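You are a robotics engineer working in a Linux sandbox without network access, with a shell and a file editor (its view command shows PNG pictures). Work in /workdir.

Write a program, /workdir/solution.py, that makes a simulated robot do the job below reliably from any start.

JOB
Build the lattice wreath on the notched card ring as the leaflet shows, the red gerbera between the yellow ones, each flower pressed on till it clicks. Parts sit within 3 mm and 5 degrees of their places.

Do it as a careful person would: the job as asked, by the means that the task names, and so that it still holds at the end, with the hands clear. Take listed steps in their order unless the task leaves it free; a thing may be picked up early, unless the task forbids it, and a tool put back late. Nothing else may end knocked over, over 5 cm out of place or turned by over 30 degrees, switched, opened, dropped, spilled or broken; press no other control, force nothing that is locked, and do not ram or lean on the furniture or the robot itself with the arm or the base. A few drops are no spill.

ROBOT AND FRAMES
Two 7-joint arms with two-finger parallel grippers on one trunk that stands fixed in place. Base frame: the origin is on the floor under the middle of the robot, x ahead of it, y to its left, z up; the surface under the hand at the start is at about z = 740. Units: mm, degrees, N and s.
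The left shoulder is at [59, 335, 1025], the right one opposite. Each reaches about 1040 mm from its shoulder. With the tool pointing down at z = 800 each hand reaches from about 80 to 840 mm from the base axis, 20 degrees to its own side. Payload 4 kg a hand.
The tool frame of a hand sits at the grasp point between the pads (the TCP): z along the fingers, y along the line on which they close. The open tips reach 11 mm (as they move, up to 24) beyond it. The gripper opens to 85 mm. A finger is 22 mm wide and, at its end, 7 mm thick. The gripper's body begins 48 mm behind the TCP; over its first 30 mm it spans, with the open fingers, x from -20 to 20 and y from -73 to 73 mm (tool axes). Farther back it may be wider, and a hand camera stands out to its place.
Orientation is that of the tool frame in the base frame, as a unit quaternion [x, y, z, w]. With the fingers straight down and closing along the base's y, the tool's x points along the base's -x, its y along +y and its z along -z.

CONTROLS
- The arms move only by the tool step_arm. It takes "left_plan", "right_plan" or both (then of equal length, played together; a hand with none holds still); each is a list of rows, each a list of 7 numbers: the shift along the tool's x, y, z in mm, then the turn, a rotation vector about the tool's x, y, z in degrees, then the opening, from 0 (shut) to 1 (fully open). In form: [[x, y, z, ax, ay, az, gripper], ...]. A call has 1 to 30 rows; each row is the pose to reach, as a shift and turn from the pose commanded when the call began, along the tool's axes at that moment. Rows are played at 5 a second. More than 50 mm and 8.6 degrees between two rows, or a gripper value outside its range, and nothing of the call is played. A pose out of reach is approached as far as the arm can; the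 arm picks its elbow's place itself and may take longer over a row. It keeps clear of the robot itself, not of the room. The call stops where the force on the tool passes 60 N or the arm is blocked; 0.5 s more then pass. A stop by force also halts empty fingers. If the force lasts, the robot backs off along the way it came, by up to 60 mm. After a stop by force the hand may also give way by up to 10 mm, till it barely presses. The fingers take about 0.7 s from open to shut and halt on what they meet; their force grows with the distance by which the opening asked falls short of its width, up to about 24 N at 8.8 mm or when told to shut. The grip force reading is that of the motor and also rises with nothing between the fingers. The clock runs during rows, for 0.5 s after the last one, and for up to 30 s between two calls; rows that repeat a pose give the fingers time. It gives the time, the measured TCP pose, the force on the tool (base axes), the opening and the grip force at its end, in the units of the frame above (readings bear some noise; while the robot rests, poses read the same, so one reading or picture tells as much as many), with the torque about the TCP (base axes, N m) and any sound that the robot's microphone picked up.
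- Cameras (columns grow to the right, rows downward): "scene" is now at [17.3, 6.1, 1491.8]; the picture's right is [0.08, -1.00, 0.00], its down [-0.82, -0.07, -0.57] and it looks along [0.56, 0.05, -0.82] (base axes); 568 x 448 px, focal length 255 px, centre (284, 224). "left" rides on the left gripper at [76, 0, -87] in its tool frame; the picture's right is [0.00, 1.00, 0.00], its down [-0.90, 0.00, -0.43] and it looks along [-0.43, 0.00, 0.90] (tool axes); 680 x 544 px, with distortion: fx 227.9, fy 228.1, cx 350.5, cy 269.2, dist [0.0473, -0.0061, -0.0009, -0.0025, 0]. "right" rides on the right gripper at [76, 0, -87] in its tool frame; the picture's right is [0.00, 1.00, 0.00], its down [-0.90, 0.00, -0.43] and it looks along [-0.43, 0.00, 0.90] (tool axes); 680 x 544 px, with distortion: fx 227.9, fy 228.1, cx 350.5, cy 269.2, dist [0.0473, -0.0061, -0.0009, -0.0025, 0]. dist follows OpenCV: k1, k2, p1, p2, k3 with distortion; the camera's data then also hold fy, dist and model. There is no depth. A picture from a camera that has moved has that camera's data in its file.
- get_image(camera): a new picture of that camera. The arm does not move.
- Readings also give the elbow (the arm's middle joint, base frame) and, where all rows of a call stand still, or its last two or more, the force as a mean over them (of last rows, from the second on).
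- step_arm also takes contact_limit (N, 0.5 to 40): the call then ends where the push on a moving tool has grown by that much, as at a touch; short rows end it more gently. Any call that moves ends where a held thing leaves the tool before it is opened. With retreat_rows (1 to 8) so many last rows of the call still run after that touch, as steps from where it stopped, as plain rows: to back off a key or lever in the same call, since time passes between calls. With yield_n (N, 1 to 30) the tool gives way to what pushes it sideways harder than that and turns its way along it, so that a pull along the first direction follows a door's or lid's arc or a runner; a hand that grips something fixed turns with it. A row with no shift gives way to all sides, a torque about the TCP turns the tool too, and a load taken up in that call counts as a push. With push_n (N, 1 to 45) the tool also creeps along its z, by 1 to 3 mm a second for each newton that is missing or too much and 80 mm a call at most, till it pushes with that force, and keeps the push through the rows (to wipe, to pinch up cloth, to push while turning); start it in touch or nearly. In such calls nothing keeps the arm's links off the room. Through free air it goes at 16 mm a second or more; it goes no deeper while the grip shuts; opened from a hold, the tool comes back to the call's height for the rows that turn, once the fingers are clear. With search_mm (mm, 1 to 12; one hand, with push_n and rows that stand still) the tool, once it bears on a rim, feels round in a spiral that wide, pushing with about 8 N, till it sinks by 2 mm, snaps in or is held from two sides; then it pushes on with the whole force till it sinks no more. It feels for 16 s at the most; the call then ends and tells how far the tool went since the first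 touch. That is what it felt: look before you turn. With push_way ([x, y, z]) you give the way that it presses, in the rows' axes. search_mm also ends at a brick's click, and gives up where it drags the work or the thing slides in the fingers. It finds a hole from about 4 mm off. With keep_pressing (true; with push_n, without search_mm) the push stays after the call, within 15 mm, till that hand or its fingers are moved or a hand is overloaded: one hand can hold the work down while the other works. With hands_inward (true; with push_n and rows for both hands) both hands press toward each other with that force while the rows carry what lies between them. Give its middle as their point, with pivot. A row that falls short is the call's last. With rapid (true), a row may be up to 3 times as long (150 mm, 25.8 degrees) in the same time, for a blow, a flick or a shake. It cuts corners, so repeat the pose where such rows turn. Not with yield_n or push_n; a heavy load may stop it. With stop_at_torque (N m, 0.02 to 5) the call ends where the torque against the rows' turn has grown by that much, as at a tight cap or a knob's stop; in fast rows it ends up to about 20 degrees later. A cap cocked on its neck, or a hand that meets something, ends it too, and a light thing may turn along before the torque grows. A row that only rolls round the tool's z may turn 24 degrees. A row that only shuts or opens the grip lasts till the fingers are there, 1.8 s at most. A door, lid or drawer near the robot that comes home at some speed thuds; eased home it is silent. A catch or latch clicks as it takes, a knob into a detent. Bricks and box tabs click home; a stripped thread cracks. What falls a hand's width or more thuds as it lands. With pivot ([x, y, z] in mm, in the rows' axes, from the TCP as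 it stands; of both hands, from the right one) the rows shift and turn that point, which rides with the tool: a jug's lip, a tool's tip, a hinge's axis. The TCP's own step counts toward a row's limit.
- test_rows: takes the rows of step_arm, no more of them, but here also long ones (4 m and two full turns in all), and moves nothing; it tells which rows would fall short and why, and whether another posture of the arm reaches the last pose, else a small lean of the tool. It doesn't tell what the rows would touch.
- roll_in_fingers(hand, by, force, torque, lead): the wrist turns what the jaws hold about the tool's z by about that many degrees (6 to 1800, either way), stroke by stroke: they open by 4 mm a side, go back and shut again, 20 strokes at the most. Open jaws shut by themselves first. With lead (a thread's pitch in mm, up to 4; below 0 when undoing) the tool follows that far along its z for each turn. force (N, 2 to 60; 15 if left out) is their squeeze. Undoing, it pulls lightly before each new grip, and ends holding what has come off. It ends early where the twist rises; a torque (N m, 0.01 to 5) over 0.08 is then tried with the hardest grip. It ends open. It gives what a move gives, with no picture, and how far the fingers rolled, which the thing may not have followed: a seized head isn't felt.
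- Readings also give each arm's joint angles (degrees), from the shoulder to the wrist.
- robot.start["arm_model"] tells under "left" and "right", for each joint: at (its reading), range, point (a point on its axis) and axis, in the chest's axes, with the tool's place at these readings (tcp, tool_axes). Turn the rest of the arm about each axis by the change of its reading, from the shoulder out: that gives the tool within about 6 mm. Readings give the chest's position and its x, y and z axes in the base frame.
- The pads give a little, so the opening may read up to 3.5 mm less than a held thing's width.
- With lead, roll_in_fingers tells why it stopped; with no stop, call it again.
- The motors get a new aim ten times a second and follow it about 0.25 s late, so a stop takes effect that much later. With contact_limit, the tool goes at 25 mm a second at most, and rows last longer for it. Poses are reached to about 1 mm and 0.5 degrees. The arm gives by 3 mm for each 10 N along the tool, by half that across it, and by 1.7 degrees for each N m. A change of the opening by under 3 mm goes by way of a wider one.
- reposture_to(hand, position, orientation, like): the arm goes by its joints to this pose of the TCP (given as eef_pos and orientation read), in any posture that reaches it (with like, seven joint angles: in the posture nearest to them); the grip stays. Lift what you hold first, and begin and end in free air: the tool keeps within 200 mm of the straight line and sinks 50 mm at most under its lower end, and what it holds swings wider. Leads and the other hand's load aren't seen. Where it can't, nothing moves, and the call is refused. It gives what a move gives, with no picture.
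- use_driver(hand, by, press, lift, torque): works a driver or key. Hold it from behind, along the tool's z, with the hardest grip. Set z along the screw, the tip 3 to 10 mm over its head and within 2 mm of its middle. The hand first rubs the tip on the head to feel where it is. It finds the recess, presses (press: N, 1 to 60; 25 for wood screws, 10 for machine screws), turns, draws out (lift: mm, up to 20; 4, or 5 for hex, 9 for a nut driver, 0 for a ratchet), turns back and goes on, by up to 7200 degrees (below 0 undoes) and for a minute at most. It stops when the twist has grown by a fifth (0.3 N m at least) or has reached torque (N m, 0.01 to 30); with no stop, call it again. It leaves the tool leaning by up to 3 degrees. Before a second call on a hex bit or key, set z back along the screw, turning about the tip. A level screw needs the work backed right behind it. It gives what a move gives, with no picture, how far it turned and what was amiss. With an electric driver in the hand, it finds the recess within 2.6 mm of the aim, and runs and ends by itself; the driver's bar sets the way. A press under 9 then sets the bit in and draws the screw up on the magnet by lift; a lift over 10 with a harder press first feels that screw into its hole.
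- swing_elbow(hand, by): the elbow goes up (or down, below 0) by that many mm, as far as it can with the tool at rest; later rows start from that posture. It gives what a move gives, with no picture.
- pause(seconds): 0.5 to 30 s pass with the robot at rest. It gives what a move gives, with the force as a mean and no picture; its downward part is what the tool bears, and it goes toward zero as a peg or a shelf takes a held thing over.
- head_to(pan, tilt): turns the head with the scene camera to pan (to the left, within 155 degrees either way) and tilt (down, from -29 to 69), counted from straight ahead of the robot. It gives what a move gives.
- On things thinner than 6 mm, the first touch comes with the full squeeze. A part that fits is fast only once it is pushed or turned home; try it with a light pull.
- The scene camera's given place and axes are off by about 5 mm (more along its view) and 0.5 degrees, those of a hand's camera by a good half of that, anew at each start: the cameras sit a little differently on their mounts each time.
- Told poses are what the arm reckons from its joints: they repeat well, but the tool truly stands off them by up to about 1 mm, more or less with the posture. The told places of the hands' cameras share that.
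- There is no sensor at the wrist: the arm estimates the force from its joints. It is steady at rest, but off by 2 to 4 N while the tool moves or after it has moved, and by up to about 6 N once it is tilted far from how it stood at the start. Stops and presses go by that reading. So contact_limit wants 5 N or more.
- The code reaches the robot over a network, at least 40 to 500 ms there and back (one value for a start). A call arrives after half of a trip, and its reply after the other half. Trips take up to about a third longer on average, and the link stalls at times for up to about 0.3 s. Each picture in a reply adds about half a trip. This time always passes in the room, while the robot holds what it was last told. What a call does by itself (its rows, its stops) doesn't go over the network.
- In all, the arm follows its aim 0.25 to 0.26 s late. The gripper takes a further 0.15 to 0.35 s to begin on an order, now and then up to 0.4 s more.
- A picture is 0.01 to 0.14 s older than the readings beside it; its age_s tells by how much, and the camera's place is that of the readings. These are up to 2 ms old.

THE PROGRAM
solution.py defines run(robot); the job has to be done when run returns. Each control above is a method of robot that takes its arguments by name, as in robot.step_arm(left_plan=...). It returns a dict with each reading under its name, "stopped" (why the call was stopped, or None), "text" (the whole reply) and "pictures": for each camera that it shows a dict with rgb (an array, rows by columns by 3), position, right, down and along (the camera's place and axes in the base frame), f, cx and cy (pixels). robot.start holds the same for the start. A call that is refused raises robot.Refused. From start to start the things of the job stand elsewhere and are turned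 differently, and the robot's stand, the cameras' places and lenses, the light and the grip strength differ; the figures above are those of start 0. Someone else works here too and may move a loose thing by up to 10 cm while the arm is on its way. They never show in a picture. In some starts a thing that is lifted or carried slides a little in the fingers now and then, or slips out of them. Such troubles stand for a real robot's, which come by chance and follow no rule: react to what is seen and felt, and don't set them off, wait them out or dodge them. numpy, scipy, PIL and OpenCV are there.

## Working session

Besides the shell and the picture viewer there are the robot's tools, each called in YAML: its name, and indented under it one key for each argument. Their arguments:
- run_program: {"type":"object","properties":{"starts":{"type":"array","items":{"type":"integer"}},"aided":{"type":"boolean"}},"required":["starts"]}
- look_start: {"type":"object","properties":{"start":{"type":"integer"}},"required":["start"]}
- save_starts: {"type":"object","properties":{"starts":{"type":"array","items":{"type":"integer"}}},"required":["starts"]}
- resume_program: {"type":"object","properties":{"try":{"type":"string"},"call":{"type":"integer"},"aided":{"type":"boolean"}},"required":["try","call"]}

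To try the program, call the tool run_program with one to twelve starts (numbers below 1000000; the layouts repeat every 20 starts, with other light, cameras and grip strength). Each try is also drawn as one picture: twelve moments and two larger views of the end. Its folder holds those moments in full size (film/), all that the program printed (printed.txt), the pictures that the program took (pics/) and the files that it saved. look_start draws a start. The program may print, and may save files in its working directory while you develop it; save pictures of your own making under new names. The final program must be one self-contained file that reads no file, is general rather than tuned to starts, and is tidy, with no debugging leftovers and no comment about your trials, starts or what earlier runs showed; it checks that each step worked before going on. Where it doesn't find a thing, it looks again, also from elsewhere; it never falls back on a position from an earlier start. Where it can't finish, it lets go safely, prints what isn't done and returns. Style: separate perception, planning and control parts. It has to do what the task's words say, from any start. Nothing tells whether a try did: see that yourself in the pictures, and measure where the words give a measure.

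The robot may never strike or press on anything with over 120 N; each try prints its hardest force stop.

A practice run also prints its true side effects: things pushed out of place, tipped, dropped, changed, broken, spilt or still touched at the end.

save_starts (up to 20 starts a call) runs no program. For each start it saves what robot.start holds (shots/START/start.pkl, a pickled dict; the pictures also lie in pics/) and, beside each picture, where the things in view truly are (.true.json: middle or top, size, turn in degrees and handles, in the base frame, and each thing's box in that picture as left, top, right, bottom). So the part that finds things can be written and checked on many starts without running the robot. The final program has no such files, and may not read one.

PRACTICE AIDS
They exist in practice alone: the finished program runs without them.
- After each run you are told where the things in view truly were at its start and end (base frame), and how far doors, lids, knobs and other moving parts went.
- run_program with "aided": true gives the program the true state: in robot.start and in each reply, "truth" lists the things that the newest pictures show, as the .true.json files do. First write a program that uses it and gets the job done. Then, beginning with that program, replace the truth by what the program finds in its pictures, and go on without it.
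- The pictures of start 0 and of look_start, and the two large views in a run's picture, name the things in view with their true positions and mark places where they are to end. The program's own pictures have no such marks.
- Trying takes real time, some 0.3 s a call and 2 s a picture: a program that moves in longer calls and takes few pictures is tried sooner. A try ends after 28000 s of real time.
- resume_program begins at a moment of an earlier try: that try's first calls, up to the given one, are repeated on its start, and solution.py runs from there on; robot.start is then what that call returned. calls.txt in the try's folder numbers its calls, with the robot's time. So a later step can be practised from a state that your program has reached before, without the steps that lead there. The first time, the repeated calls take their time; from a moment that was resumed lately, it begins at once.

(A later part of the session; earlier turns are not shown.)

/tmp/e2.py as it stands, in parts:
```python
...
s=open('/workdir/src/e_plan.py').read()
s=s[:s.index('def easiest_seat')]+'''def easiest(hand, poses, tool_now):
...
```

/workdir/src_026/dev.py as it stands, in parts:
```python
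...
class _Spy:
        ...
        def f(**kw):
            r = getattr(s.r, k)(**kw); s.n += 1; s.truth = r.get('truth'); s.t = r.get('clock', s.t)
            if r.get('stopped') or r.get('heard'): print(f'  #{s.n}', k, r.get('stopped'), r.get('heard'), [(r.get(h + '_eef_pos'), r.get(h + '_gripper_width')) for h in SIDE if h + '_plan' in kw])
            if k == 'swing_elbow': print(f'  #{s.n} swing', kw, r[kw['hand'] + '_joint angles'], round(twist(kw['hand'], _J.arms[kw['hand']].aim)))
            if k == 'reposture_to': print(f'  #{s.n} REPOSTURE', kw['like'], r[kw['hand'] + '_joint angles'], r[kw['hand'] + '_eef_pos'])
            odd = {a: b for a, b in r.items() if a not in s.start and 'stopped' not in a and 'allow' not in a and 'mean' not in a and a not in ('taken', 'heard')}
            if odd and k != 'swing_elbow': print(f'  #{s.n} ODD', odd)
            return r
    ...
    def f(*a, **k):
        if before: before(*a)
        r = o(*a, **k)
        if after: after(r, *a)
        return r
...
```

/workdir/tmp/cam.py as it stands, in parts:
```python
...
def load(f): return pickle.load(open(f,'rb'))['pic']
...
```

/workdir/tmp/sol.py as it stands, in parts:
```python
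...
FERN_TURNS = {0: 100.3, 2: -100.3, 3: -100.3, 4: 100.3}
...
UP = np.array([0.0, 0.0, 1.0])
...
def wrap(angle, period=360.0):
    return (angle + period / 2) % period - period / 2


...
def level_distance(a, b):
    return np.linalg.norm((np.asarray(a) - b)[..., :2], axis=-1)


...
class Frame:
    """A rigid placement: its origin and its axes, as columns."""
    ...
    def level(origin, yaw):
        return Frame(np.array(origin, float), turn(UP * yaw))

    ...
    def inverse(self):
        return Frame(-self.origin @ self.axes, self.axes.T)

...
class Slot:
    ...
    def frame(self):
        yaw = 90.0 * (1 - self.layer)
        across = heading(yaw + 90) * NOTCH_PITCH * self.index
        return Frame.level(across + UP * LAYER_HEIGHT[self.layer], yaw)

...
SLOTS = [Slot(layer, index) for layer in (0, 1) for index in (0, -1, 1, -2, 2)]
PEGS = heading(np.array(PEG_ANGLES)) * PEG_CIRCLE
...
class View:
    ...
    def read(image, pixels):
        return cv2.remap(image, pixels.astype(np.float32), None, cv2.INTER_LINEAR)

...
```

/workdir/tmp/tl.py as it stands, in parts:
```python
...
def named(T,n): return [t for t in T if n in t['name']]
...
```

run_program:
  starts: [104,105,106,107,108,109,110,111,112,113,114,115]
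  aided: true

```text
start 104: the program ran to its end; ended at 681 s after 431 calls; force stops 0; side effects: none; picture: runs/028_start104/film.png
truly, at the start (base frame, mm): notched card ring middle [379.0, -57.0, 766.0], turned -88.0 degrees; long lattice stick middle [379.0, -241.0, 757.0], turned 1.0 degrees; long lattice stick middle [380.0, -268.0, 757.0], turned 1.0 degrees; long lattice stick middle [380.0, -295.0, 757.0], turned 1.0 degrees; short lattice stick middle [381.0, -403.0, 757.0], turned 1.0 degrees; short lattice stick middle [385.0, -580.0, 743.0], turned -19.0 degrees; long lattice stick middle [380.0, -322.0, 757.0], turned 1.0 degrees; long lattice stick middle [380.0, -349.0, 757.0], turned 1.0 degrees; long lattice stick middle [381.0, -376.0, 757.0], turned 1.0 degrees; short lattice stick middle [381.0, -457.0, 757.0], turned 1.0 degrees; short lattice stick middle [602.0, -401.0, 746.0], turned 82.0 degrees; bronze plait middle [395.0, 298.0, 747.0], turned -89.0 degrees; fern sprig middle [579.0, -11.0, 744.0], turned -99.0 degrees; fern sprig middle [649.0, -21.0, 744.0], turned 85.0 degrees; fern sprig middle [601.0, -174.0, 744.0], turned 40.0 degrees; fern sprig middle [577.0, -495.0, 744.0], turned 102.0 degrees
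truly, at the end (base frame, mm): notched card ring middle [383.0, -63.0, 766.0], turned -88.0 degrees; long lattice stick middle [384.0, -63.0, 748.0], turned 92.0 degrees; long lattice stick middle [422.0, -62.0, 748.0], turned 92.0 degrees; long lattice stick middle [346.0, -64.0, 748.0], turned 92.0 degrees; short lattice stick middle [307.0, -65.0, 748.0], turned 92.0 degrees; short lattice stick middle [386.0, -138.0, 755.0], turned 2.0 degrees; long lattice stick middle [383.0, -62.0, 755.0], turned 2.0 degrees; long lattice stick middle [385.0, -101.0, 755.0], turned 2.0 degrees; long lattice stick middle [382.0, -24.0, 755.0], turned 2.0 degrees; short lattice stick middle [381.0, 13.0, 755.0], turned 2.0 degrees; short lattice stick middle [459.0, -60.0, 748.0], turned 92.0 degrees; bronze plait middle [384.0, -63.0, 767.0], turned -88.0 degrees; fern sprig middle [360.0, -190.0, 778.0], turned 179.0 degrees; fern sprig middle [253.0, -53.0, 778.0], turned -105.0 degrees; fern sprig middle [508.0, -31.0, 778.0], turned 95.0 degrees; fern sprig middle [366.0, 66.0, 778.0], turned 18.0 degrees

start 105: the program ran to its end; ended at 644 s after 402 calls; force stops 0; side effects: none; picture: runs/028_start105/film.png
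truly, at the start (base frame, mm): notched card ring middle [434.0, 19.0, 766.0], turned -92.0 degrees; long lattice stick middle [441.0, -176.0, 757.0], turned -8.0 degrees; long lattice stick middle [437.0, -202.0, 757.0], turned -8.0 degrees; long lattice stick middle [433.0, -229.0, 757.0], turned -8.0 degrees; short lattice stick middle [419.0, -336.0, 757.0], turned -8.0 degrees; short lattice stick middle [415.0, -363.0, 757.0], turned -8.0 degrees; long lattice stick middle [430.0, -256.0, 757.0], turned -8.0 degrees; long lattice stick middle [426.0, -283.0, 757.0], turned -8.0 degrees; long lattice stick middle [423.0, -309.0, 757.0], turned -8.0 degrees; short lattice stick middle [649.0, -355.0, 747.0], turned 99.0 degrees; short lattice stick middle [384.0, -485.0, 746.0], turned 38.0 degrees; bronze plait middle [460.0, 378.0, 747.0], turned -91.0 degrees; fern sprig middle [653.0, 189.0, 744.0], turned -95.0 degrees; fern sprig middle [630.0, 8.0, 744.0], turned -84.0 degrees; fern sprig middle [735.0, -264.0, 744.0], turned -77.0 degrees; fern sprig middle [636.0, -343.0, 744.0], turned 177.0 degrees
truly, at the end (base frame, mm): notched card ring middle [433.0, 19.0, 766.0], turned -91.0 degrees; long lattice stick middle [433.0, 19.0, 748.0], turned 89.0 degrees; long lattice stick middle [471.0, 18.0, 748.0], turned 89.0 degrees; long lattice stick middle [394.0, 19.0, 748.0], turned 89.0 degrees; short lattice stick middle [508.0, 17.0, 748.0], turned 89.0 degrees; short lattice stick middle [356.0, 20.0, 748.0], turned 89.0 degrees; long lattice stick middle [433.0, 19.0, 755.0], turned -1.0 degrees; long lattice stick middle [432.0, -19.0, 755.0], turned -1.0 degrees; long lattice stick middle [433.0, 57.0, 755.0], turned -1.0 degrees; short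 lattice stick middle [432.0, -57.0, 755.0], turned 179.0 degrees; short lattice stick middle [433.0, 95.0, 755.0], turned 180.0 degrees; bronze plait middle [432.0, 19.0, 767.0], turned -91.0 degrees; fern sprig middle [404.0, -108.0, 778.0], turned 178.0 degrees; fern sprig middle [559.0, 45.0, 778.0], turned 92.0 degrees; fern sprig middle [421.0, 147.0, 778.0], turned 15.0 degrees; fern sprig middle [304.0, 34.0, 778.0], turned -107.0 degrees

start 106: the program ran to its end; ended at 693 s after 417 calls; force stops 0; side effects: none; picture: runs/028_start106/film.png
truly, at the start (base frame, mm): notched card ring middle [397.0, 0.0, 766.0], turned -90.0 degrees; long lattice stick middle [388.0, -193.0, 757.0], turned 0.0 degrees; long lattice stick middle [388.0, -220.0, 757.0], turned 0.0 degrees; long lattice stick middle [388.0, -247.0, 757.0], turned 0.0 degrees; short lattice stick middle [405.0, -538.0, 743.0], turned 11.0 degrees; short lattice stick middle [388.0, -382.0, 757.0], turned 0.0 degrees; long lattice stick middle [388.0, -274.0, 757.0], turned 0.0 degrees; long lattice stick middle [388.0, -301.0, 757.0], turned 0.0 degrees; long lattice stick middle [388.0, -328.0, 757.0], turned 0.0 degrees; short lattice stick middle [388.0, -409.0, 757.0], turned 0.0 degrees; short lattice stick middle [619.0, -387.0, 743.0], turned 83.0 degrees; bronze plait middle [401.0, 337.0, 747.0], turned -90.0 degrees; fern sprig middle [611.0, 197.0, 744.0], turned 98.0 degrees; fern sprig middle [697.0, -319.0, 744.0], turned 45.0 degrees; fern sprig middle [572.0, -209.0, 744.0], turned -40.0 degrees; fern sprig middle [599.0, -338.0, 744.0], turned -101.0 degrees
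truly, at the end (base frame, mm): notched card ring middle [394.0, -5.0, 766.0], turned -88.0 degrees; long lattice stick middle [394.0, -5.0, 748.0], turned 92.0 degrees; long lattice stick middle [432.0, -4.0, 748.0], turned 92.0 degrees; long lattice stick middle [356.0, -7.0, 748.0], turned 92.0 degrees; short lattice stick middle [392.0, 71.0, 755.0], turned 2.0 degrees; short lattice stick middle [319.0, -7.0, 748.0], turned 92.0 degrees; long lattice stick middle [394.0, -5.0, 755.0], turned -178.0 degrees; long lattice stick middle [395.0, -43.0, 755.0], turned 2.0 degrees; long lattice stick middle [393.0, 33.0, 755.0], turned 2.0 degrees; short lattice stick middle [396.0, -81.0, 755.0], turned 2.0 degrees; short lattice stick middle [470.0, -3.0, 748.0], turned 92.0 degrees; bronze plait middle [393.0, -6.0, 767.0], turned -88.0 degrees; fern sprig middle [520.0, 26.0, 778.0], turned 94.0 degrees; fern sprig middle [264.0, 5.0, 778.0], turned -104.0 degrees; fern sprig middle [377.0, 123.0, 778.0], turned 18.0 degrees; fern sprig middle [371.0, -133.0, 778.0], turned 180.0 degrees

start 107: the program ran to its end; ended at 790 s after 417 calls; force stops 0; side effects: none; picture: runs/028_start107/film.png
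truly, at the start (base frame, mm): notched card ring middle [397.0, -50.0, 766.0], turned -90.0 degrees; long lattice stick middle [370.0, -226.0, 757.0], turned 2.0 degrees; long lattice stick middle [371.0, -253.0, 757.0], turned 2.0 degrees; long lattice stick middle [372.0, -280.0, 757.0], turned 2.0 degrees; short lattice stick middle [375.0, -387.0, 757.0], turned 2.0 degrees; short lattice stick middle [376.0, -414.0, 757.0], turned 2.0 degrees; long lattice stick middle [373.0, -306.0, 757.0], turned 2.0 degrees; long lattice stick middle [373.0, -333.0, 757.0], turned 2.0 degrees; long lattice stick middle [374.0, -360.0, 757.0], turned 2.0 degrees; short lattice stick middle [687.0, -452.0, 743.0], turned -101.0 degrees; short lattice stick middle [463.0, -603.0, 743.0], turned 176.0 degrees; bronze plait middle [389.0, 308.0, 747.0], turned -90.0 degrees; fern sprig middle [622.0, 18.0, 744.0], turned 13.0 degrees; fern sprig middle [561.0, -345.0, 744.0], turned -87.0 degrees; fern sprig middle [653.0, -311.0, 744.0], turned -103.0 degrees; fern sprig middle [614.0, -486.0, 744.0], turned -16.0 degrees
truly, at the end (base frame, mm): notched card ring middle [393.0, -55.0, 766.0], turned -88.0 degrees; long lattice stick middle [393.0, -56.0, 748.0], turned 92.0 degrees; long lattice stick middle [431.0, -54.0, 748.0], turned 92.0 degrees; long lattice stick middle [356.0, -57.0, 748.0], turned 92.0 degrees; short lattice stick middle [469.0, -53.0, 748.0], turned 92.0 degrees; short lattice stick middle [317.0, -58.0, 748.0], turned 92.0 degrees; long lattice stick middle [392.0, -55.0, 755.0], turned 2.0 degrees; long lattice stick middle [394.0, -93.0, 755.0], turned 2.0 degrees; long lattice stick middle [392.0, -16.0, 755.0], turned 2.0 degrees; short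 lattice stick middle [389.0, 21.0, 755.0], turned 2.0 degrees; short lattice stick middle [396.0, -131.0, 755.0], turned -178.0 degrees; bronze plait middle [393.0, -55.0, 767.0], turned -88.0 degrees; fern sprig middle [263.0, -47.0, 778.0], turned -104.0 degrees; fern sprig middle [375.0, 74.0, 778.0], turned 19.0 degrees; fern sprig middle [518.0, -23.0, 778.0], turned 95.0 degrees; fern sprig middle [371.0, -183.0, 778.0], turned -179.0 degrees

start 108: the program ran to its end; ended at 827 s after 436 calls; force stops 0; side effects: none; picture: runs/028_start108/film.png
truly, at the start (base frame, mm): notched card ring middle [427.0, 84.0, 766.0], turned -89.0 degrees; long lattice stick middle [427.0, -114.0, 757.0], turned 1.0 degrees; long lattice stick middle [428.0, -141.0, 757.0], turned 1.0 degrees; long lattice stick middle [428.0, -168.0, 757.0], turned 1.0 degrees; short lattice stick middle [657.0, -226.0, 746.0], turned -95.0 degrees; short lattice stick middle [431.0, -303.0, 757.0], turned 1.0 degrees; long lattice stick middle [429.0, -195.0, 757.0], turned 1.0 degrees; long lattice stick middle [429.0, -222.0, 757.0], turned 1.0 degrees; long lattice stick middle [430.0, -249.0, 757.0], turned 1.0 degrees; short lattice stick middle [432.0, -330.0, 757.0], turned 1.0 degrees; short lattice stick middle [449.0, -454.0, 746.0], turned 62.0 degrees; bronze plait middle [436.0, 448.0, 747.0], turned -94.0 degrees; fern sprig middle [679.0, 86.0, 744.0], turned -86.0 degrees; fern sprig middle [674.0, -223.0, 751.0], turned -25.0 degrees; fern sprig middle [673.0, -121.0, 745.0], turned 13.0 degrees; fern sprig middle [434.0, -455.0, 752.0], turned -160.0 degrees
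truly, at the end (base frame, mm): notched card ring middle [422.0, 87.0, 766.0], turned -87.0 degrees; long lattice stick middle [422.0, 87.0, 748.0], turned 93.0 degrees; long lattice stick middle [460.0, 89.0, 748.0], turned 93.0 degrees; long lattice stick middle [384.0, 85.0, 748.0], turned 93.0 degrees; short lattice stick middle [346.0, 83.0, 748.0], turned -87.0 degrees; short lattice stick middle [498.0, 91.0, 748.0], turned 93.0 degrees; long lattice stick middle [421.0, 86.0, 755.0], turned 3.0 degrees; long lattice stick middle [423.0, 49.0, 755.0], turned 3.0 degrees; long lattice stick middle [420.0, 124.0, 755.0], turned 3.0 degrees; short lattice stick middle [426.0, 11.0, 755.0], turned 3.0 degrees; short lattice stick middle [417.0, 162.0, 755.0], turned -177.0 degrees; bronze plait middle [421.0, 87.0, 767.0], turned -87.0 degrees; fern sprig middle [292.0, 93.0, 778.0], turned -103.0 degrees; fern sprig middle [402.0, -41.0, 778.0], turned -179.0 degrees; fern sprig middle [401.0, 214.0, 778.0], turned 19.0 degrees; fern sprig middle [547.0, 121.0, 778.0], turned 95.0 degrees

start 109: the program ran to its end; ended at 648 s after 420 calls; force stops 0; side effects: none; picture: runs/028_start109/film.png
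truly, at the start (base frame, mm): notched card ring middle [383.0, 35.0, 766.0], turned -86.0 degrees; long lattice stick middle [370.0, -174.0, 757.0], turned -1.0 degrees; long lattice stick middle [369.0, -201.0, 757.0], turned -1.0 degrees; long lattice stick middle [369.0, -228.0, 757.0], turned -1.0 degrees; short lattice stick middle [629.0, -238.0, 743.0], turned 167.0 degrees; short lattice stick middle [506.0, -521.0, 743.0], turned 19.0 degrees; long lattice stick middle [368.0, -255.0, 757.0], turned -1.0 degrees; long lattice stick middle [367.0, -282.0, 757.0], turned -1.0 degrees; long lattice stick middle [367.0, -309.0, 757.0], turned -1.0 degrees; short lattice stick middle [365.0, -390.0, 757.0], turned -1.0 degrees; short lattice stick middle [364.0, -417.0, 757.0], turned -1.0 degrees; bronze plait middle [400.0, 380.0, 747.0], turned -89.0 degrees; fern sprig middle [654.0, 89.0, 744.0], turned -107.0 degrees; fern sprig middle [640.0, -40.0, 744.0], turned 46.0 degrees; fern sprig middle [626.0, -156.0, 744.0], turned -3.0 degrees; fern sprig middle [609.0, -385.0, 744.0], turned 98.0 degrees
truly, at the end (base frame, mm): notched card ring middle [385.0, 39.0, 766.0], turned -84.0 degrees; long lattice stick middle [385.0, 39.0, 748.0], turned 96.0 degrees; long lattice stick middle [423.0, 44.0, 748.0], turned 96.0 degrees; long lattice stick middle [347.0, 36.0, 748.0], turned 96.0 degrees; short lattice stick middle [461.0, 47.0, 748.0], turned -84.0 degrees; short lattice stick middle [377.0, 115.0, 755.0], turned 7.0 degrees; long lattice stick middle [385.0, 39.0, 755.0], turned -174.0 degrees; long lattice stick middle [389.0, 2.0, 755.0], turned -174.0 degrees; long lattice stick middle [381.0, 77.0, 755.0], turned -174.0 degrees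; short lattice stick middle [310.0, 31.0, 748.0], turned 96.0 degrees; short lattice stick middle [393.0, -36.0, 755.0], turned 6.0 degrees; bronze plait middle [385.0, 39.0, 767.0], turned -83.0 degrees; fern sprig middle [255.0, 38.0, 778.0], turned -100.0 degrees; fern sprig middle [372.0, -90.0, 778.0], turned -175.0 degrees; fern sprig middle [358.0, 165.0, 778.0], turned 22.0 degrees; fern sprig middle [507.0, 80.0, 778.0], turned 99.0 degrees

start 110: the program ran to its end; ended at 724 s after 395 calls; force stops 0; side effects: none; picture: runs/028_start110/film.png
truly, at the start (base frame, mm): notched card ring middle [442.0, 8.0, 766.0], turned -90.0 degrees; long lattice stick middle [420.0, -176.0, 757.0], turned 2.0 degrees; long lattice stick middle [421.0, -203.0, 757.0], turned 2.0 degrees; long lattice stick middle [422.0, -230.0, 757.0], turned 2.0 degrees; short lattice stick middle [426.0, -338.0, 757.0], turned 2.0 degrees; short lattice stick middle [426.0, -365.0, 757.0], turned 2.0 degrees; long lattice stick middle [423.0, -257.0, 757.0], turned 2.0 degrees; long lattice stick middle [424.0, -284.0, 757.0], turned 2.0 degrees; long lattice stick middle [425.0, -311.0, 757.0], turned 2.0 degrees; short lattice stick middle [427.0, -392.0, 757.0], turned 2.0 degrees; short lattice stick middle [695.0, -334.0, 746.0], turned -109.0 degrees; bronze plait middle [443.0, 389.0, 747.0], turned -86.0 degrees; fern sprig middle [678.0, 151.0, 744.0], turned -112.0 degrees; fern sprig middle [642.0, 16.0, 744.0], turned -104.0 degrees; fern sprig middle [697.0, -193.0, 744.0], turned 170.0 degrees; fern sprig middle [659.0, -419.0, 744.0], turned -173.0 degrees
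truly, at the end (base frame, mm): notched card ring middle [441.0, 3.0, 766.0], turned -90.0 degrees; long lattice stick middle [441.0, 2.0, 748.0], turned 90.0 degrees; long lattice stick middle [479.0, 3.0, 748.0], turned 90.0 degrees; long lattice stick middle [403.0, 3.0, 748.0], turned 90.0 degrees; short lattice stick middle [517.0, 3.0, 748.0], turned 90.0 degrees; short lattice stick middle [365.0, 3.0, 748.0], turned 90.0 degrees; long lattice stick middle [441.0, 3.0, 755.0], turned 0.0 degrees; long lattice stick middle [441.0, -35.0, 755.0], turned 0.0 degrees; long lattice stick middle [440.0, 41.0, 755.0], turned 0.0 degrees; short lattice stick middle [442.0, -73.0, 755.0], turned 0.0 degrees; short lattice stick middle [441.0, 79.0, 755.0], turned 0.0 degrees; bronze plait middle [441.0, 2.0, 767.0], turned -90.0 degrees; fern sprig middle [428.0, 132.0, 778.0], turned 16.0 degrees; fern sprig middle [414.0, -125.0, 778.0], turned -180.0 degrees; fern sprig middle [568.0, 30.0, 778.0], turned 92.0 degrees; fern sprig middle [312.0, 15.0, 778.0], turned -106.0 degrees

start 111: the program ran to its end; ended at 733 s after 398 calls; force stops 0; side effects: none; picture: runs/028_start111/film.png
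truly, at the start (base frame, mm): notched card ring middle [397.0, 0.0, 766.0], turned -90.0 degrees; long lattice stick middle [394.0, -185.0, 757.0], turned 6.0 degrees; long lattice stick middle [397.0, -212.0, 757.0], turned 6.0 degrees; long lattice stick middle [399.0, -239.0, 757.0], turned 6.0 degrees; short lattice stick middle [411.0, -346.0, 757.0], turned 6.0 degrees; short lattice stick middle [608.0, -167.0, 748.0], turned -102.0 degrees; long lattice stick middle [402.0, -266.0, 757.0], turned 6.0 degrees; long lattice stick middle [405.0, -293.0, 757.0], turned 6.0 degrees; long lattice stick middle [408.0, -319.0, 757.0], turned 6.0 degrees; short lattice stick middle [382.0, -531.0, 743.0], turned 7.0 degrees; short lattice stick middle [419.0, -427.0, 757.0], turned 6.0 degrees; bronze plait middle [394.0, 334.0, 747.0], turned -91.0 degrees; fern sprig middle [609.0, 107.0, 744.0], turned -91.0 degrees; fern sprig middle [629.0, -101.0, 744.0], turned -86.0 degrees; fern sprig middle [677.0, -322.0, 744.0], turned 24.0 degrees; fern sprig middle [645.0, -416.0, 744.0], turned -14.0 degrees
truly, at the end (base frame, mm): notched card ring middle [400.0, -7.0, 766.0], turned -89.0 degrees; long lattice stick middle [400.0, -7.0, 748.0], turned 91.0 degrees; long lattice stick middle [438.0, -7.0, 748.0], turned 91.0 degrees; long lattice stick middle [361.0, -8.0, 748.0], turned 91.0 degrees; short lattice stick middle [475.0, -6.0, 748.0], turned 91.0 degrees; short lattice stick middle [324.0, -7.0, 748.0], turned -89.0 degrees; long lattice stick middle [400.0, -7.0, 755.0], turned 1.0 degrees; long lattice stick middle [401.0, -45.0, 755.0], turned 1.0 degrees; long lattice stick middle [400.0, 32.0, 755.0], turned 1.0 degrees; short lattice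 stick middle [399.0, 69.0, 755.0], turned 1.0 degrees; short lattice stick middle [401.0, -82.0, 755.0], turned 1.0 degrees; bronze plait middle [400.0, -7.0, 767.0], turned -89.0 degrees; fern sprig middle [270.0, 5.0, 778.0], turned -106.0 degrees; fern sprig middle [385.0, 121.0, 778.0], turned 16.0 degrees; fern sprig middle [525.0, 22.0, 778.0], turned 93.0 degrees; fern sprig middle [374.0, -134.0, 778.0], turned 179.0 degrees

start 112: the program ran to its end; ended at 786 s after 426 calls; force stops 0; side effects: none; picture: runs/028_start112/film.png
truly, at the start (base frame, mm): notched card ring middle [537.0, 44.0, 766.0], turned -89.0 degrees; long lattice stick middle [517.0, -143.0, 757.0], turned -1.0 degrees; long lattice stick middle [516.0, -170.0, 757.0], turned -1.0 degrees; long lattice stick middle [516.0, -197.0, 757.0], turned -1.0 degrees; short lattice stick middle [513.0, -305.0, 757.0], turned -1.0 degrees; short lattice stick middle [513.0, -332.0, 757.0], turned -1.0 degrees; long lattice stick middle [515.0, -224.0, 757.0], turned -1.0 degrees; long lattice stick middle [514.0, -251.0, 757.0], turned -1.0 degrees; long lattice stick middle [514.0, -278.0, 757.0], turned -1.0 degrees; short lattice stick middle [777.0, -225.0, 743.0], turned 49.0 degrees; short lattice stick middle [536.0, -471.0, 746.0], turned -77.0 degrees; bronze plait middle [553.0, 389.0, 747.0], turned -94.0 degrees; fern sprig middle [745.0, 171.0, 744.0], turned 91.0 degrees; fern sprig middle [728.0, 21.0, 744.0], turned -82.0 degrees; fern sprig middle [769.0, -195.0, 744.0], turned 32.0 degrees; fern sprig middle [717.0, -366.0, 744.0], turned 163.0 degrees
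truly, at the end (base frame, mm): notched card ring middle [541.0, 41.0, 766.0], turned -88.0 degrees; long lattice stick middle [541.0, 41.0, 748.0], turned -88.0 degrees; long lattice stick middle [579.0, 43.0, 748.0], turned -88.0 degrees; long lattice stick middle [503.0, 40.0, 748.0], turned 92.0 degrees; short lattice stick middle [617.0, 44.0, 748.0], turned -88.0 degrees; short lattice stick middle [465.0, 38.0, 748.0], turned 92.0 degrees; long lattice stick middle [541.0, 41.0, 755.0], turned 2.0 degrees; long lattice stick middle [542.0, 3.0, 755.0], turned 2.0 degrees; long lattice stick middle [538.0, 79.0, 755.0], turned 2.0 degrees; short lattice stick middle [538.0, 117.0, 755.0], turned 2.0 degrees; short lattice stick middle [544.0, -35.0, 755.0], turned -178.0 degrees; bronze plait middle [542.0, 41.0, 767.0], turned -88.0 degrees; fern sprig middle [523.0, 168.0, 778.0], turned 17.0 degrees; fern sprig middle [413.0, 49.0, 778.0], turned -102.0 degrees; fern sprig middle [667.0, 74.0, 778.0], turned 94.0 degrees; fern sprig middle [520.0, -87.0, 778.0], turned -179.0 degrees

start 113: the program ran to its end; ended at 681 s after 405 calls; force stops 0; side effects: none; picture: runs/028_start113/film.png
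truly, at the start (base frame, mm): notched card ring middle [485.0, 142.0, 766.0], turned -90.0 degrees; long lattice stick middle [487.0, -49.0, 757.0], turned -1.0 degrees; long lattice stick middle [486.0, -76.0, 757.0], turned -1.0 degrees; long lattice stick middle [486.0, -103.0, 757.0], turned -1.0 degrees; short lattice stick middle [679.0, -377.0, 743.0], turned 112.0 degrees; short lattice stick middle [752.0, -274.0, 743.0], turned 74.0 degrees; long lattice stick middle [485.0, -130.0, 757.0], turned -1.0 degrees; long lattice stick middle [485.0, -157.0, 757.0], turned -1.0 degrees; long lattice stick middle [484.0, -184.0, 757.0], turned -1.0 degrees; short lattice stick middle [473.0, -403.0, 743.0], turned 161.0 degrees; short lattice stick middle [482.0, -292.0, 757.0], turned -1.0 degrees; bronze plait middle [486.0, 488.0, 747.0], turned -90.0 degrees; fern sprig middle [721.0, 414.0, 744.0], turned 44.0 degrees; fern sprig middle [700.0, 81.0, 744.0], turned 93.0 degrees; fern sprig middle [702.0, -59.0, 744.0], turned 118.0 degrees; fern sprig middle [666.0, -273.0, 744.0], turned 108.0 degrees
truly, at the end (base frame, mm): notched card ring middle [484.0, 135.0, 766.0], turned -87.0 degrees; long lattice stick middle [487.0, 97.0, 755.0], turned 3.0 degrees; long lattice stick middle [482.0, 173.0, 755.0], turned -177.0 degrees; long lattice stick middle [485.0, 135.0, 748.0], turned -86.0 degrees; short lattice stick middle [489.0, 59.0, 755.0], turned 4.0 degrees; short lattice stick middle [480.0, 211.0, 755.0], turned -176.0 degrees; long lattice stick middle [522.0, 137.0, 748.0], turned -87.0 degrees; long lattice stick middle [447.0, 132.0, 748.0], turned 93.0 degrees; long lattice stick middle [484.0, 135.0, 755.0], turned -177.0 degrees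; short lattice stick middle [409.0, 130.0, 748.0], turned -87.0 degrees; short lattice stick middle [560.0, 139.0, 748.0], turned -86.0 degrees; bronze plait middle [485.0, 134.0, 767.0], turned -86.0 degrees; fern sprig middle [609.0, 170.0, 778.0], turned 96.0 degrees; fern sprig middle [465.0, 6.0, 778.0], turned -179.0 degrees; fern sprig middle [463.0, 263.0, 778.0], turned 20.0 degrees; fern sprig middle [355.0, 141.0, 778.0], turned -102.0 degrees

start 114: the program ran to its end; ended at 670 s after 421 calls; force stops 0; side effects: none; picture: runs/028_start114/film.png
truly, at the start (base frame, mm): notched card ring middle [382.0, 145.0, 766.0], turned -89.0 degrees; long lattice stick middle [376.0, -38.0, 757.0], turned 4.0 degrees; long lattice stick middle [378.0, -65.0, 757.0], turned 4.0 degrees; long lattice stick middle [380.0, -92.0, 757.0], turned 4.0 degrees; short lattice stick middle [387.0, -200.0, 757.0], turned 4.0 degrees; short lattice stick middle [636.0, -139.0, 743.0], turned 106.0 degrees; long lattice stick middle [381.0, -119.0, 757.0], turned 4.0 degrees; long lattice stick middle [383.0, -146.0, 757.0], turned 4.0 degrees; long lattice stick middle [385.0, -173.0, 757.0], turned 4.0 degrees; short lattice stick middle [390.0, -253.0, 757.0], turned 4.0 degrees; short lattice stick middle [344.0, -377.0, 743.0], turned -161.0 degrees; bronze plait middle [401.0, 482.0, 747.0], turned -89.0 degrees; fern sprig middle [667.0, 302.0, 744.0], turned 87.0 degrees; fern sprig middle [601.0, 86.0, 744.0], turned -72.0 degrees; fern sprig middle [638.0, -59.0, 749.0], turned -16.0 degrees; fern sprig middle [557.0, -291.0, 744.0], turned -86.0 degrees
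truly, at the end (base frame, mm): notched card ring middle [373.0, 154.0, 766.0], turned -87.0 degrees; long lattice stick middle [375.0, 116.0, 755.0], turned 3.0 degrees; long lattice stick middle [371.0, 192.0, 755.0], turned 3.0 degrees; long lattice stick middle [373.0, 154.0, 748.0], turned 93.0 degrees; short lattice stick middle [449.0, 158.0, 748.0], turned 93.0 degrees; short lattice stick middle [376.0, 78.0, 755.0], turned -177.0 degrees; long lattice stick middle [411.0, 156.0, 748.0], turned 93.0 degrees; long lattice stick middle [335.0, 152.0, 748.0], turned 93.0 degrees; long lattice stick middle [373.0, 154.0, 755.0], turned 3.0 degrees; short lattice stick middle [297.0, 151.0, 748.0], turned 93.0 degrees; short lattice stick middle [370.0, 230.0, 755.0], turned 3.0 degrees; bronze plait middle [373.0, 155.0, 767.0], turned -87.0 degrees; fern sprig middle [352.0, 26.0, 778.0], turned -179.0 degrees; fern sprig middle [499.0, 187.0, 778.0], turned 94.0 degrees; fern sprig middle [353.0, 283.0, 778.0], turned 19.0 degrees; fern sprig middle [243.0, 162.0, 778.0], turned -103.0 degrees

start 115: the program ran to its end; ended at 632 s after 398 calls; force stops 0; side effects: none; picture: runs/028_start115/film.png
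truly, at the start (base frame, mm): notched card ring middle [497.0, 50.0, 766.0], turned -90.0 degrees; long lattice stick middle [464.0, -156.0, 757.0], turned 0.0 degrees; long lattice stick middle [464.0, -183.0, 757.0], turned 0.0 degrees; long lattice stick middle [464.0, -210.0, 757.0], turned 0.0 degrees; short lattice stick middle [680.0, -222.0, 743.0], turned -104.0 degrees; short lattice stick middle [464.0, -345.0, 757.0], turned 0.0 degrees; long lattice stick middle [464.0, -237.0, 757.0], turned 0.0 degrees; long lattice stick middle [464.0, -264.0, 757.0], turned 0.0 degrees; long lattice stick middle [464.0, -291.0, 757.0], turned 0.0 degrees; short lattice stick middle [464.0, -372.0, 757.0], turned 0.0 degrees; short lattice stick middle [619.0, -462.0, 743.0], turned 11.0 degrees; bronze plait middle [507.0, 393.0, 747.0], turned -97.0 degrees; fern sprig middle [711.0, 149.0, 744.0], turned -60.0 degrees; fern sprig middle [714.0, -93.0, 747.0], turned 118.0 degrees; fern sprig middle [734.0, -233.0, 744.0], turned 8.0 degrees; fern sprig middle [722.0, -364.0, 744.0], turned -94.0 degrees
truly, at the end (base frame, mm): notched card ring middle [493.0, 48.0, 766.0], turned -88.0 degrees; long lattice stick middle [493.0, 47.0, 748.0], turned 92.0 degrees; long lattice stick middle [531.0, 49.0, 748.0], turned -88.0 degrees; long lattice stick middle [455.0, 47.0, 748.0], turned 92.0 degrees; short lattice stick middle [569.0, 50.0, 748.0], turned -88.0 degrees; short lattice stick middle [417.0, 46.0, 748.0], turned 92.0 degrees; long lattice stick middle [493.0, 48.0, 755.0], turned 2.0 degrees; long lattice stick middle [494.0, 10.0, 755.0], turned 2.0 degrees; long lattice stick middle [492.0, 86.0, 755.0], turned 2.0 degrees; short lattice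 stick middle [496.0, -28.0, 755.0], turned 2.0 degrees; short lattice stick middle [490.0, 124.0, 755.0], turned 2.0 degrees; bronze plait middle [493.0, 46.0, 767.0], turned -88.0 degrees; fern sprig middle [363.0, 57.0, 778.0], turned -104.0 degrees; fern sprig middle [618.0, 78.0, 778.0], turned 94.0 degrees; fern sprig middle [476.0, 175.0, 778.0], turned 17.0 degrees; fern sprig middle [470.0, -81.0, 778.0], turned -178.0 degrees
```

```bash
cd /workdir/tmp && cat > chk.py <<'EOF'
"""Worst true deviations of the finished wreath (dev aided runs): python3 chk.py 028"""
from tl import *
for run in sys.argv[1:]:
  for d in sorted(glob.glob(f'../runs/{run}_start*'),key=lambda s:int(s.split('start')[-1])):
    L=pickle.load(open(d+'/log.pkl','rb'));W={}
    for l in L[-4:]:
        T=l['truth'];r=named(T,'ring')
        if not r: continue
        R=Frame.level([*r[0]['centre'][:2],740],r[0]['yaw']+90).inverse()
        for t in T:
            p=R(t['centre']);y=t['yaw']+R.yaw;n=t['name']
            if 'stick' in n: s=min(SLOTS,key=lambda s:np.linalg.norm(s.frame.origin-p));k='stick';e=(np.linalg.norm(s.frame.origin-p),abs(wrap(y-s.frame.yaw,180)))
            elif 'plait' in n: k='plait';e=(np.linalg.norm(p-UP*27),max(abs(wrap(y+90)),t['tilt']))
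            elif 'fern' in n: f=min(map(fern_seat,FERN_TURNS),key=lambda f:np.linalg.norm(f([46.5,0,4.5])-p));k='fern';e=(np.linalg.norm(f([46.5,0,4.5])-p),max(abs(wrap(y-f.yaw)),t['tilt']))
            elif 'ring' in n: continue
            elif level_distance(p,0)<150: k='flower';e=(np.linalg.norm(PEGS+UP*54-p,axis=1).min(),t['tilt'])
            else: continue
            W[k]=np.maximum(W.get(k,0),e)
    P=open(d+'/printed.txt').read()
    print(d.split('start')[-1],'built' if 'wreath is built' in P else 'FAILED',' '.join(f'{k} {e[0]:.1f}/{e[1]:.0f}' for k,e in W.items()),'snaps',P.count('snap'),'nudges',P.count('NUDGE'),'|','; '.join(l[13:55] for l in P.split('\n') if l.startswith('Trouble')))
EOF
OMP_NUM_THREADS=1 python3 chk.py 028
```

```text
104 built stick 1.2/0 plait 1.0/0 fern 1.3/1 snaps 5 nudges 0 | a fern: it slipped out of the fingers
105 built stick 1.4/1 plait 1.0/0 fern 1.9/1 snaps 5 nudges 0 | 
106 built stick 1.3/0 plait 1.4/0 fern 1.3/0 snaps 5 nudges 0 | 
107 built stick 1.4/0 plait 0.0/0 fern 1.2/1 snaps 5 nudges 0 | 
108 built stick 1.5/0 plait 1.0/0 fern 1.8/0 snaps 5 nudges 0 | a short stick: it slipped out of the finge; a red flower: the fingers closed to 0 mm, 
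109 built stick 1.2/1 plait 0.0/1 fern 1.7/1 snaps 5 nudges 0 | 
110 built stick 1.1/0 plait 1.0/0 fern 1.5/2 snaps 5 nudges 1 | 
111 built stick 1.4/0 plait 0.0/0 fern 1.8/1 snaps 5 nudges 0 | 
112 built stick 1.7/0 plait 1.0/0 fern 2.0/2 snaps 5 nudges 0 | the plait: its eyelets don't show over the; a fern: it slipped out of the fingers
113 built stick 1.5/1 plait 1.4/1 fern 1.8/1 snaps 5 nudges 0 | 
114 built stick 1.1/0 plait 1.0/0 fern 1.5/1 snaps 5 nudges 0 | 
115 built stick 1.1/0 plait 2.0/0 fern 2.1/2 snaps 5 nudges 1 | 
```

```bash
cd /workdir && grep -n -B9 -A12 "eyelets don't" runs/028_start112/printed.txt | sed -E 's/step_arm stopped in row.*\[\(/touch /; s/\.[0-9]*//g; s/ +/ /g' | cut -c1-170
```

```text
64- #193 seen right short [ 777 -225 744] yaw 48 tilt 0 L 225 true-est [-0 0 -1] yaw 49 tilt 0
65- #193 grasp cost 53 hold 20 tips [ 741 -266 740 ] lean [ 0 -0 0] yaw 49 
66- #197 picked short in hand [-54 0 20 ] w 6 off aim [ 0 -0 -0] yaw -131 tilt 0 tw 317 q7 -123 true-est [-0 1 -1] yaw 49 tilt 0
67- #201 lower short in hand [-54 0 20 ] w 6 off aim [ 0 -0 -0 ] yaw -179 tilt 0 tw 46 q7 118 true-est [ 0 0 -1 ] yaw 1 tilt 0
68- #202 release short in hand [-54 0 20 ] w 6 off aim [-0 -0 0] yaw -179 tilt 0 tw 46 q7 117 true-est [-0 0 -0 ] yaw 1 tilt 0
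69-#206 t=374 done a short stick; ring [537 42] 0 true-est [0 0 0 ] yaw -89 tilt 0
70- #213 plait [553 388 740 ] yaw -3 tilt 0 true-est [-0 0 0 ] yaw -94 tilt 0 off seat 356
71- #213 grasp cost 18 hold 0 tips [545 518 742 ] lean [ 0 -0 0] yaw 184 
72- #217 picked plait in hand [ -0 130 25] w 34 off aim [0 0 0] yaw -3 tilt 0 tw 163 q7 38 true-est [-1 0 0] yaw -94 tilt 0
73:Trouble with the plait: its eyelets don't show over the ring
74- #222 PUT DOWN plait at [545 518 765] lean [ 0 -0 0]
75- #223 lower plait in hand [ -0 130 25] w 33 off aim [-0 0 -0] yaw -3 tilt 0 tw 163 q7 38 true-est [-6 -0 -2] yaw -98 tilt 1
76- #224 release plait in hand [ -0 130 25] w 33 off aim [-0 0 0 ] yaw -3 tilt 0 tw 163 q7 40 true-est [-6 0 -2] yaw -99 tilt 0
77- #233 plait [548 389 740 ] yaw -8 tilt 0 true-est [-1 -0 0 ] yaw -99 tilt 0 off seat 366
78- #233 grasp cost 19 hold 0 tips [550 519 742 ] lean [ 0 -0 0] yaw 179 
79- #237 picked plait in hand [ 0 130 25] w 34 off aim [-0 -0 0] yaw -8 tilt 0 tw 158 q7 42 true-est [-1 0 -0] yaw -99 tilt 0
80- #242 align n 3 off [1 1 2 1 1] tilt 0 miss 0
81- #245 align n 3 off [0 0 0 0 0] tilt 0 miss 0
82- #245 lower plait in hand [ -1 129 25] w 34 off aim [-0 0 0] yaw 0 tilt 0 tw 208 q7 -4 true-est [-0 0 0 ] yaw -89 tilt 0
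83- #246 release plait in hand [ -1 129 25] w 34 off aim [ 0 0 -0] yaw 0 tilt 0 tw 208 q7 -2 true-est [-0 -0 -0] yaw -89 tilt 0
84- #253 plait [539 42 760] yaw 0 tilt 0 true-est [-1 0 -0] yaw -89 tilt 0 off seat 1
85-#253 t=466 done the plait; ring [538 42] 1 true-est [-0 0 0 ] yaw -89 tilt 0
```

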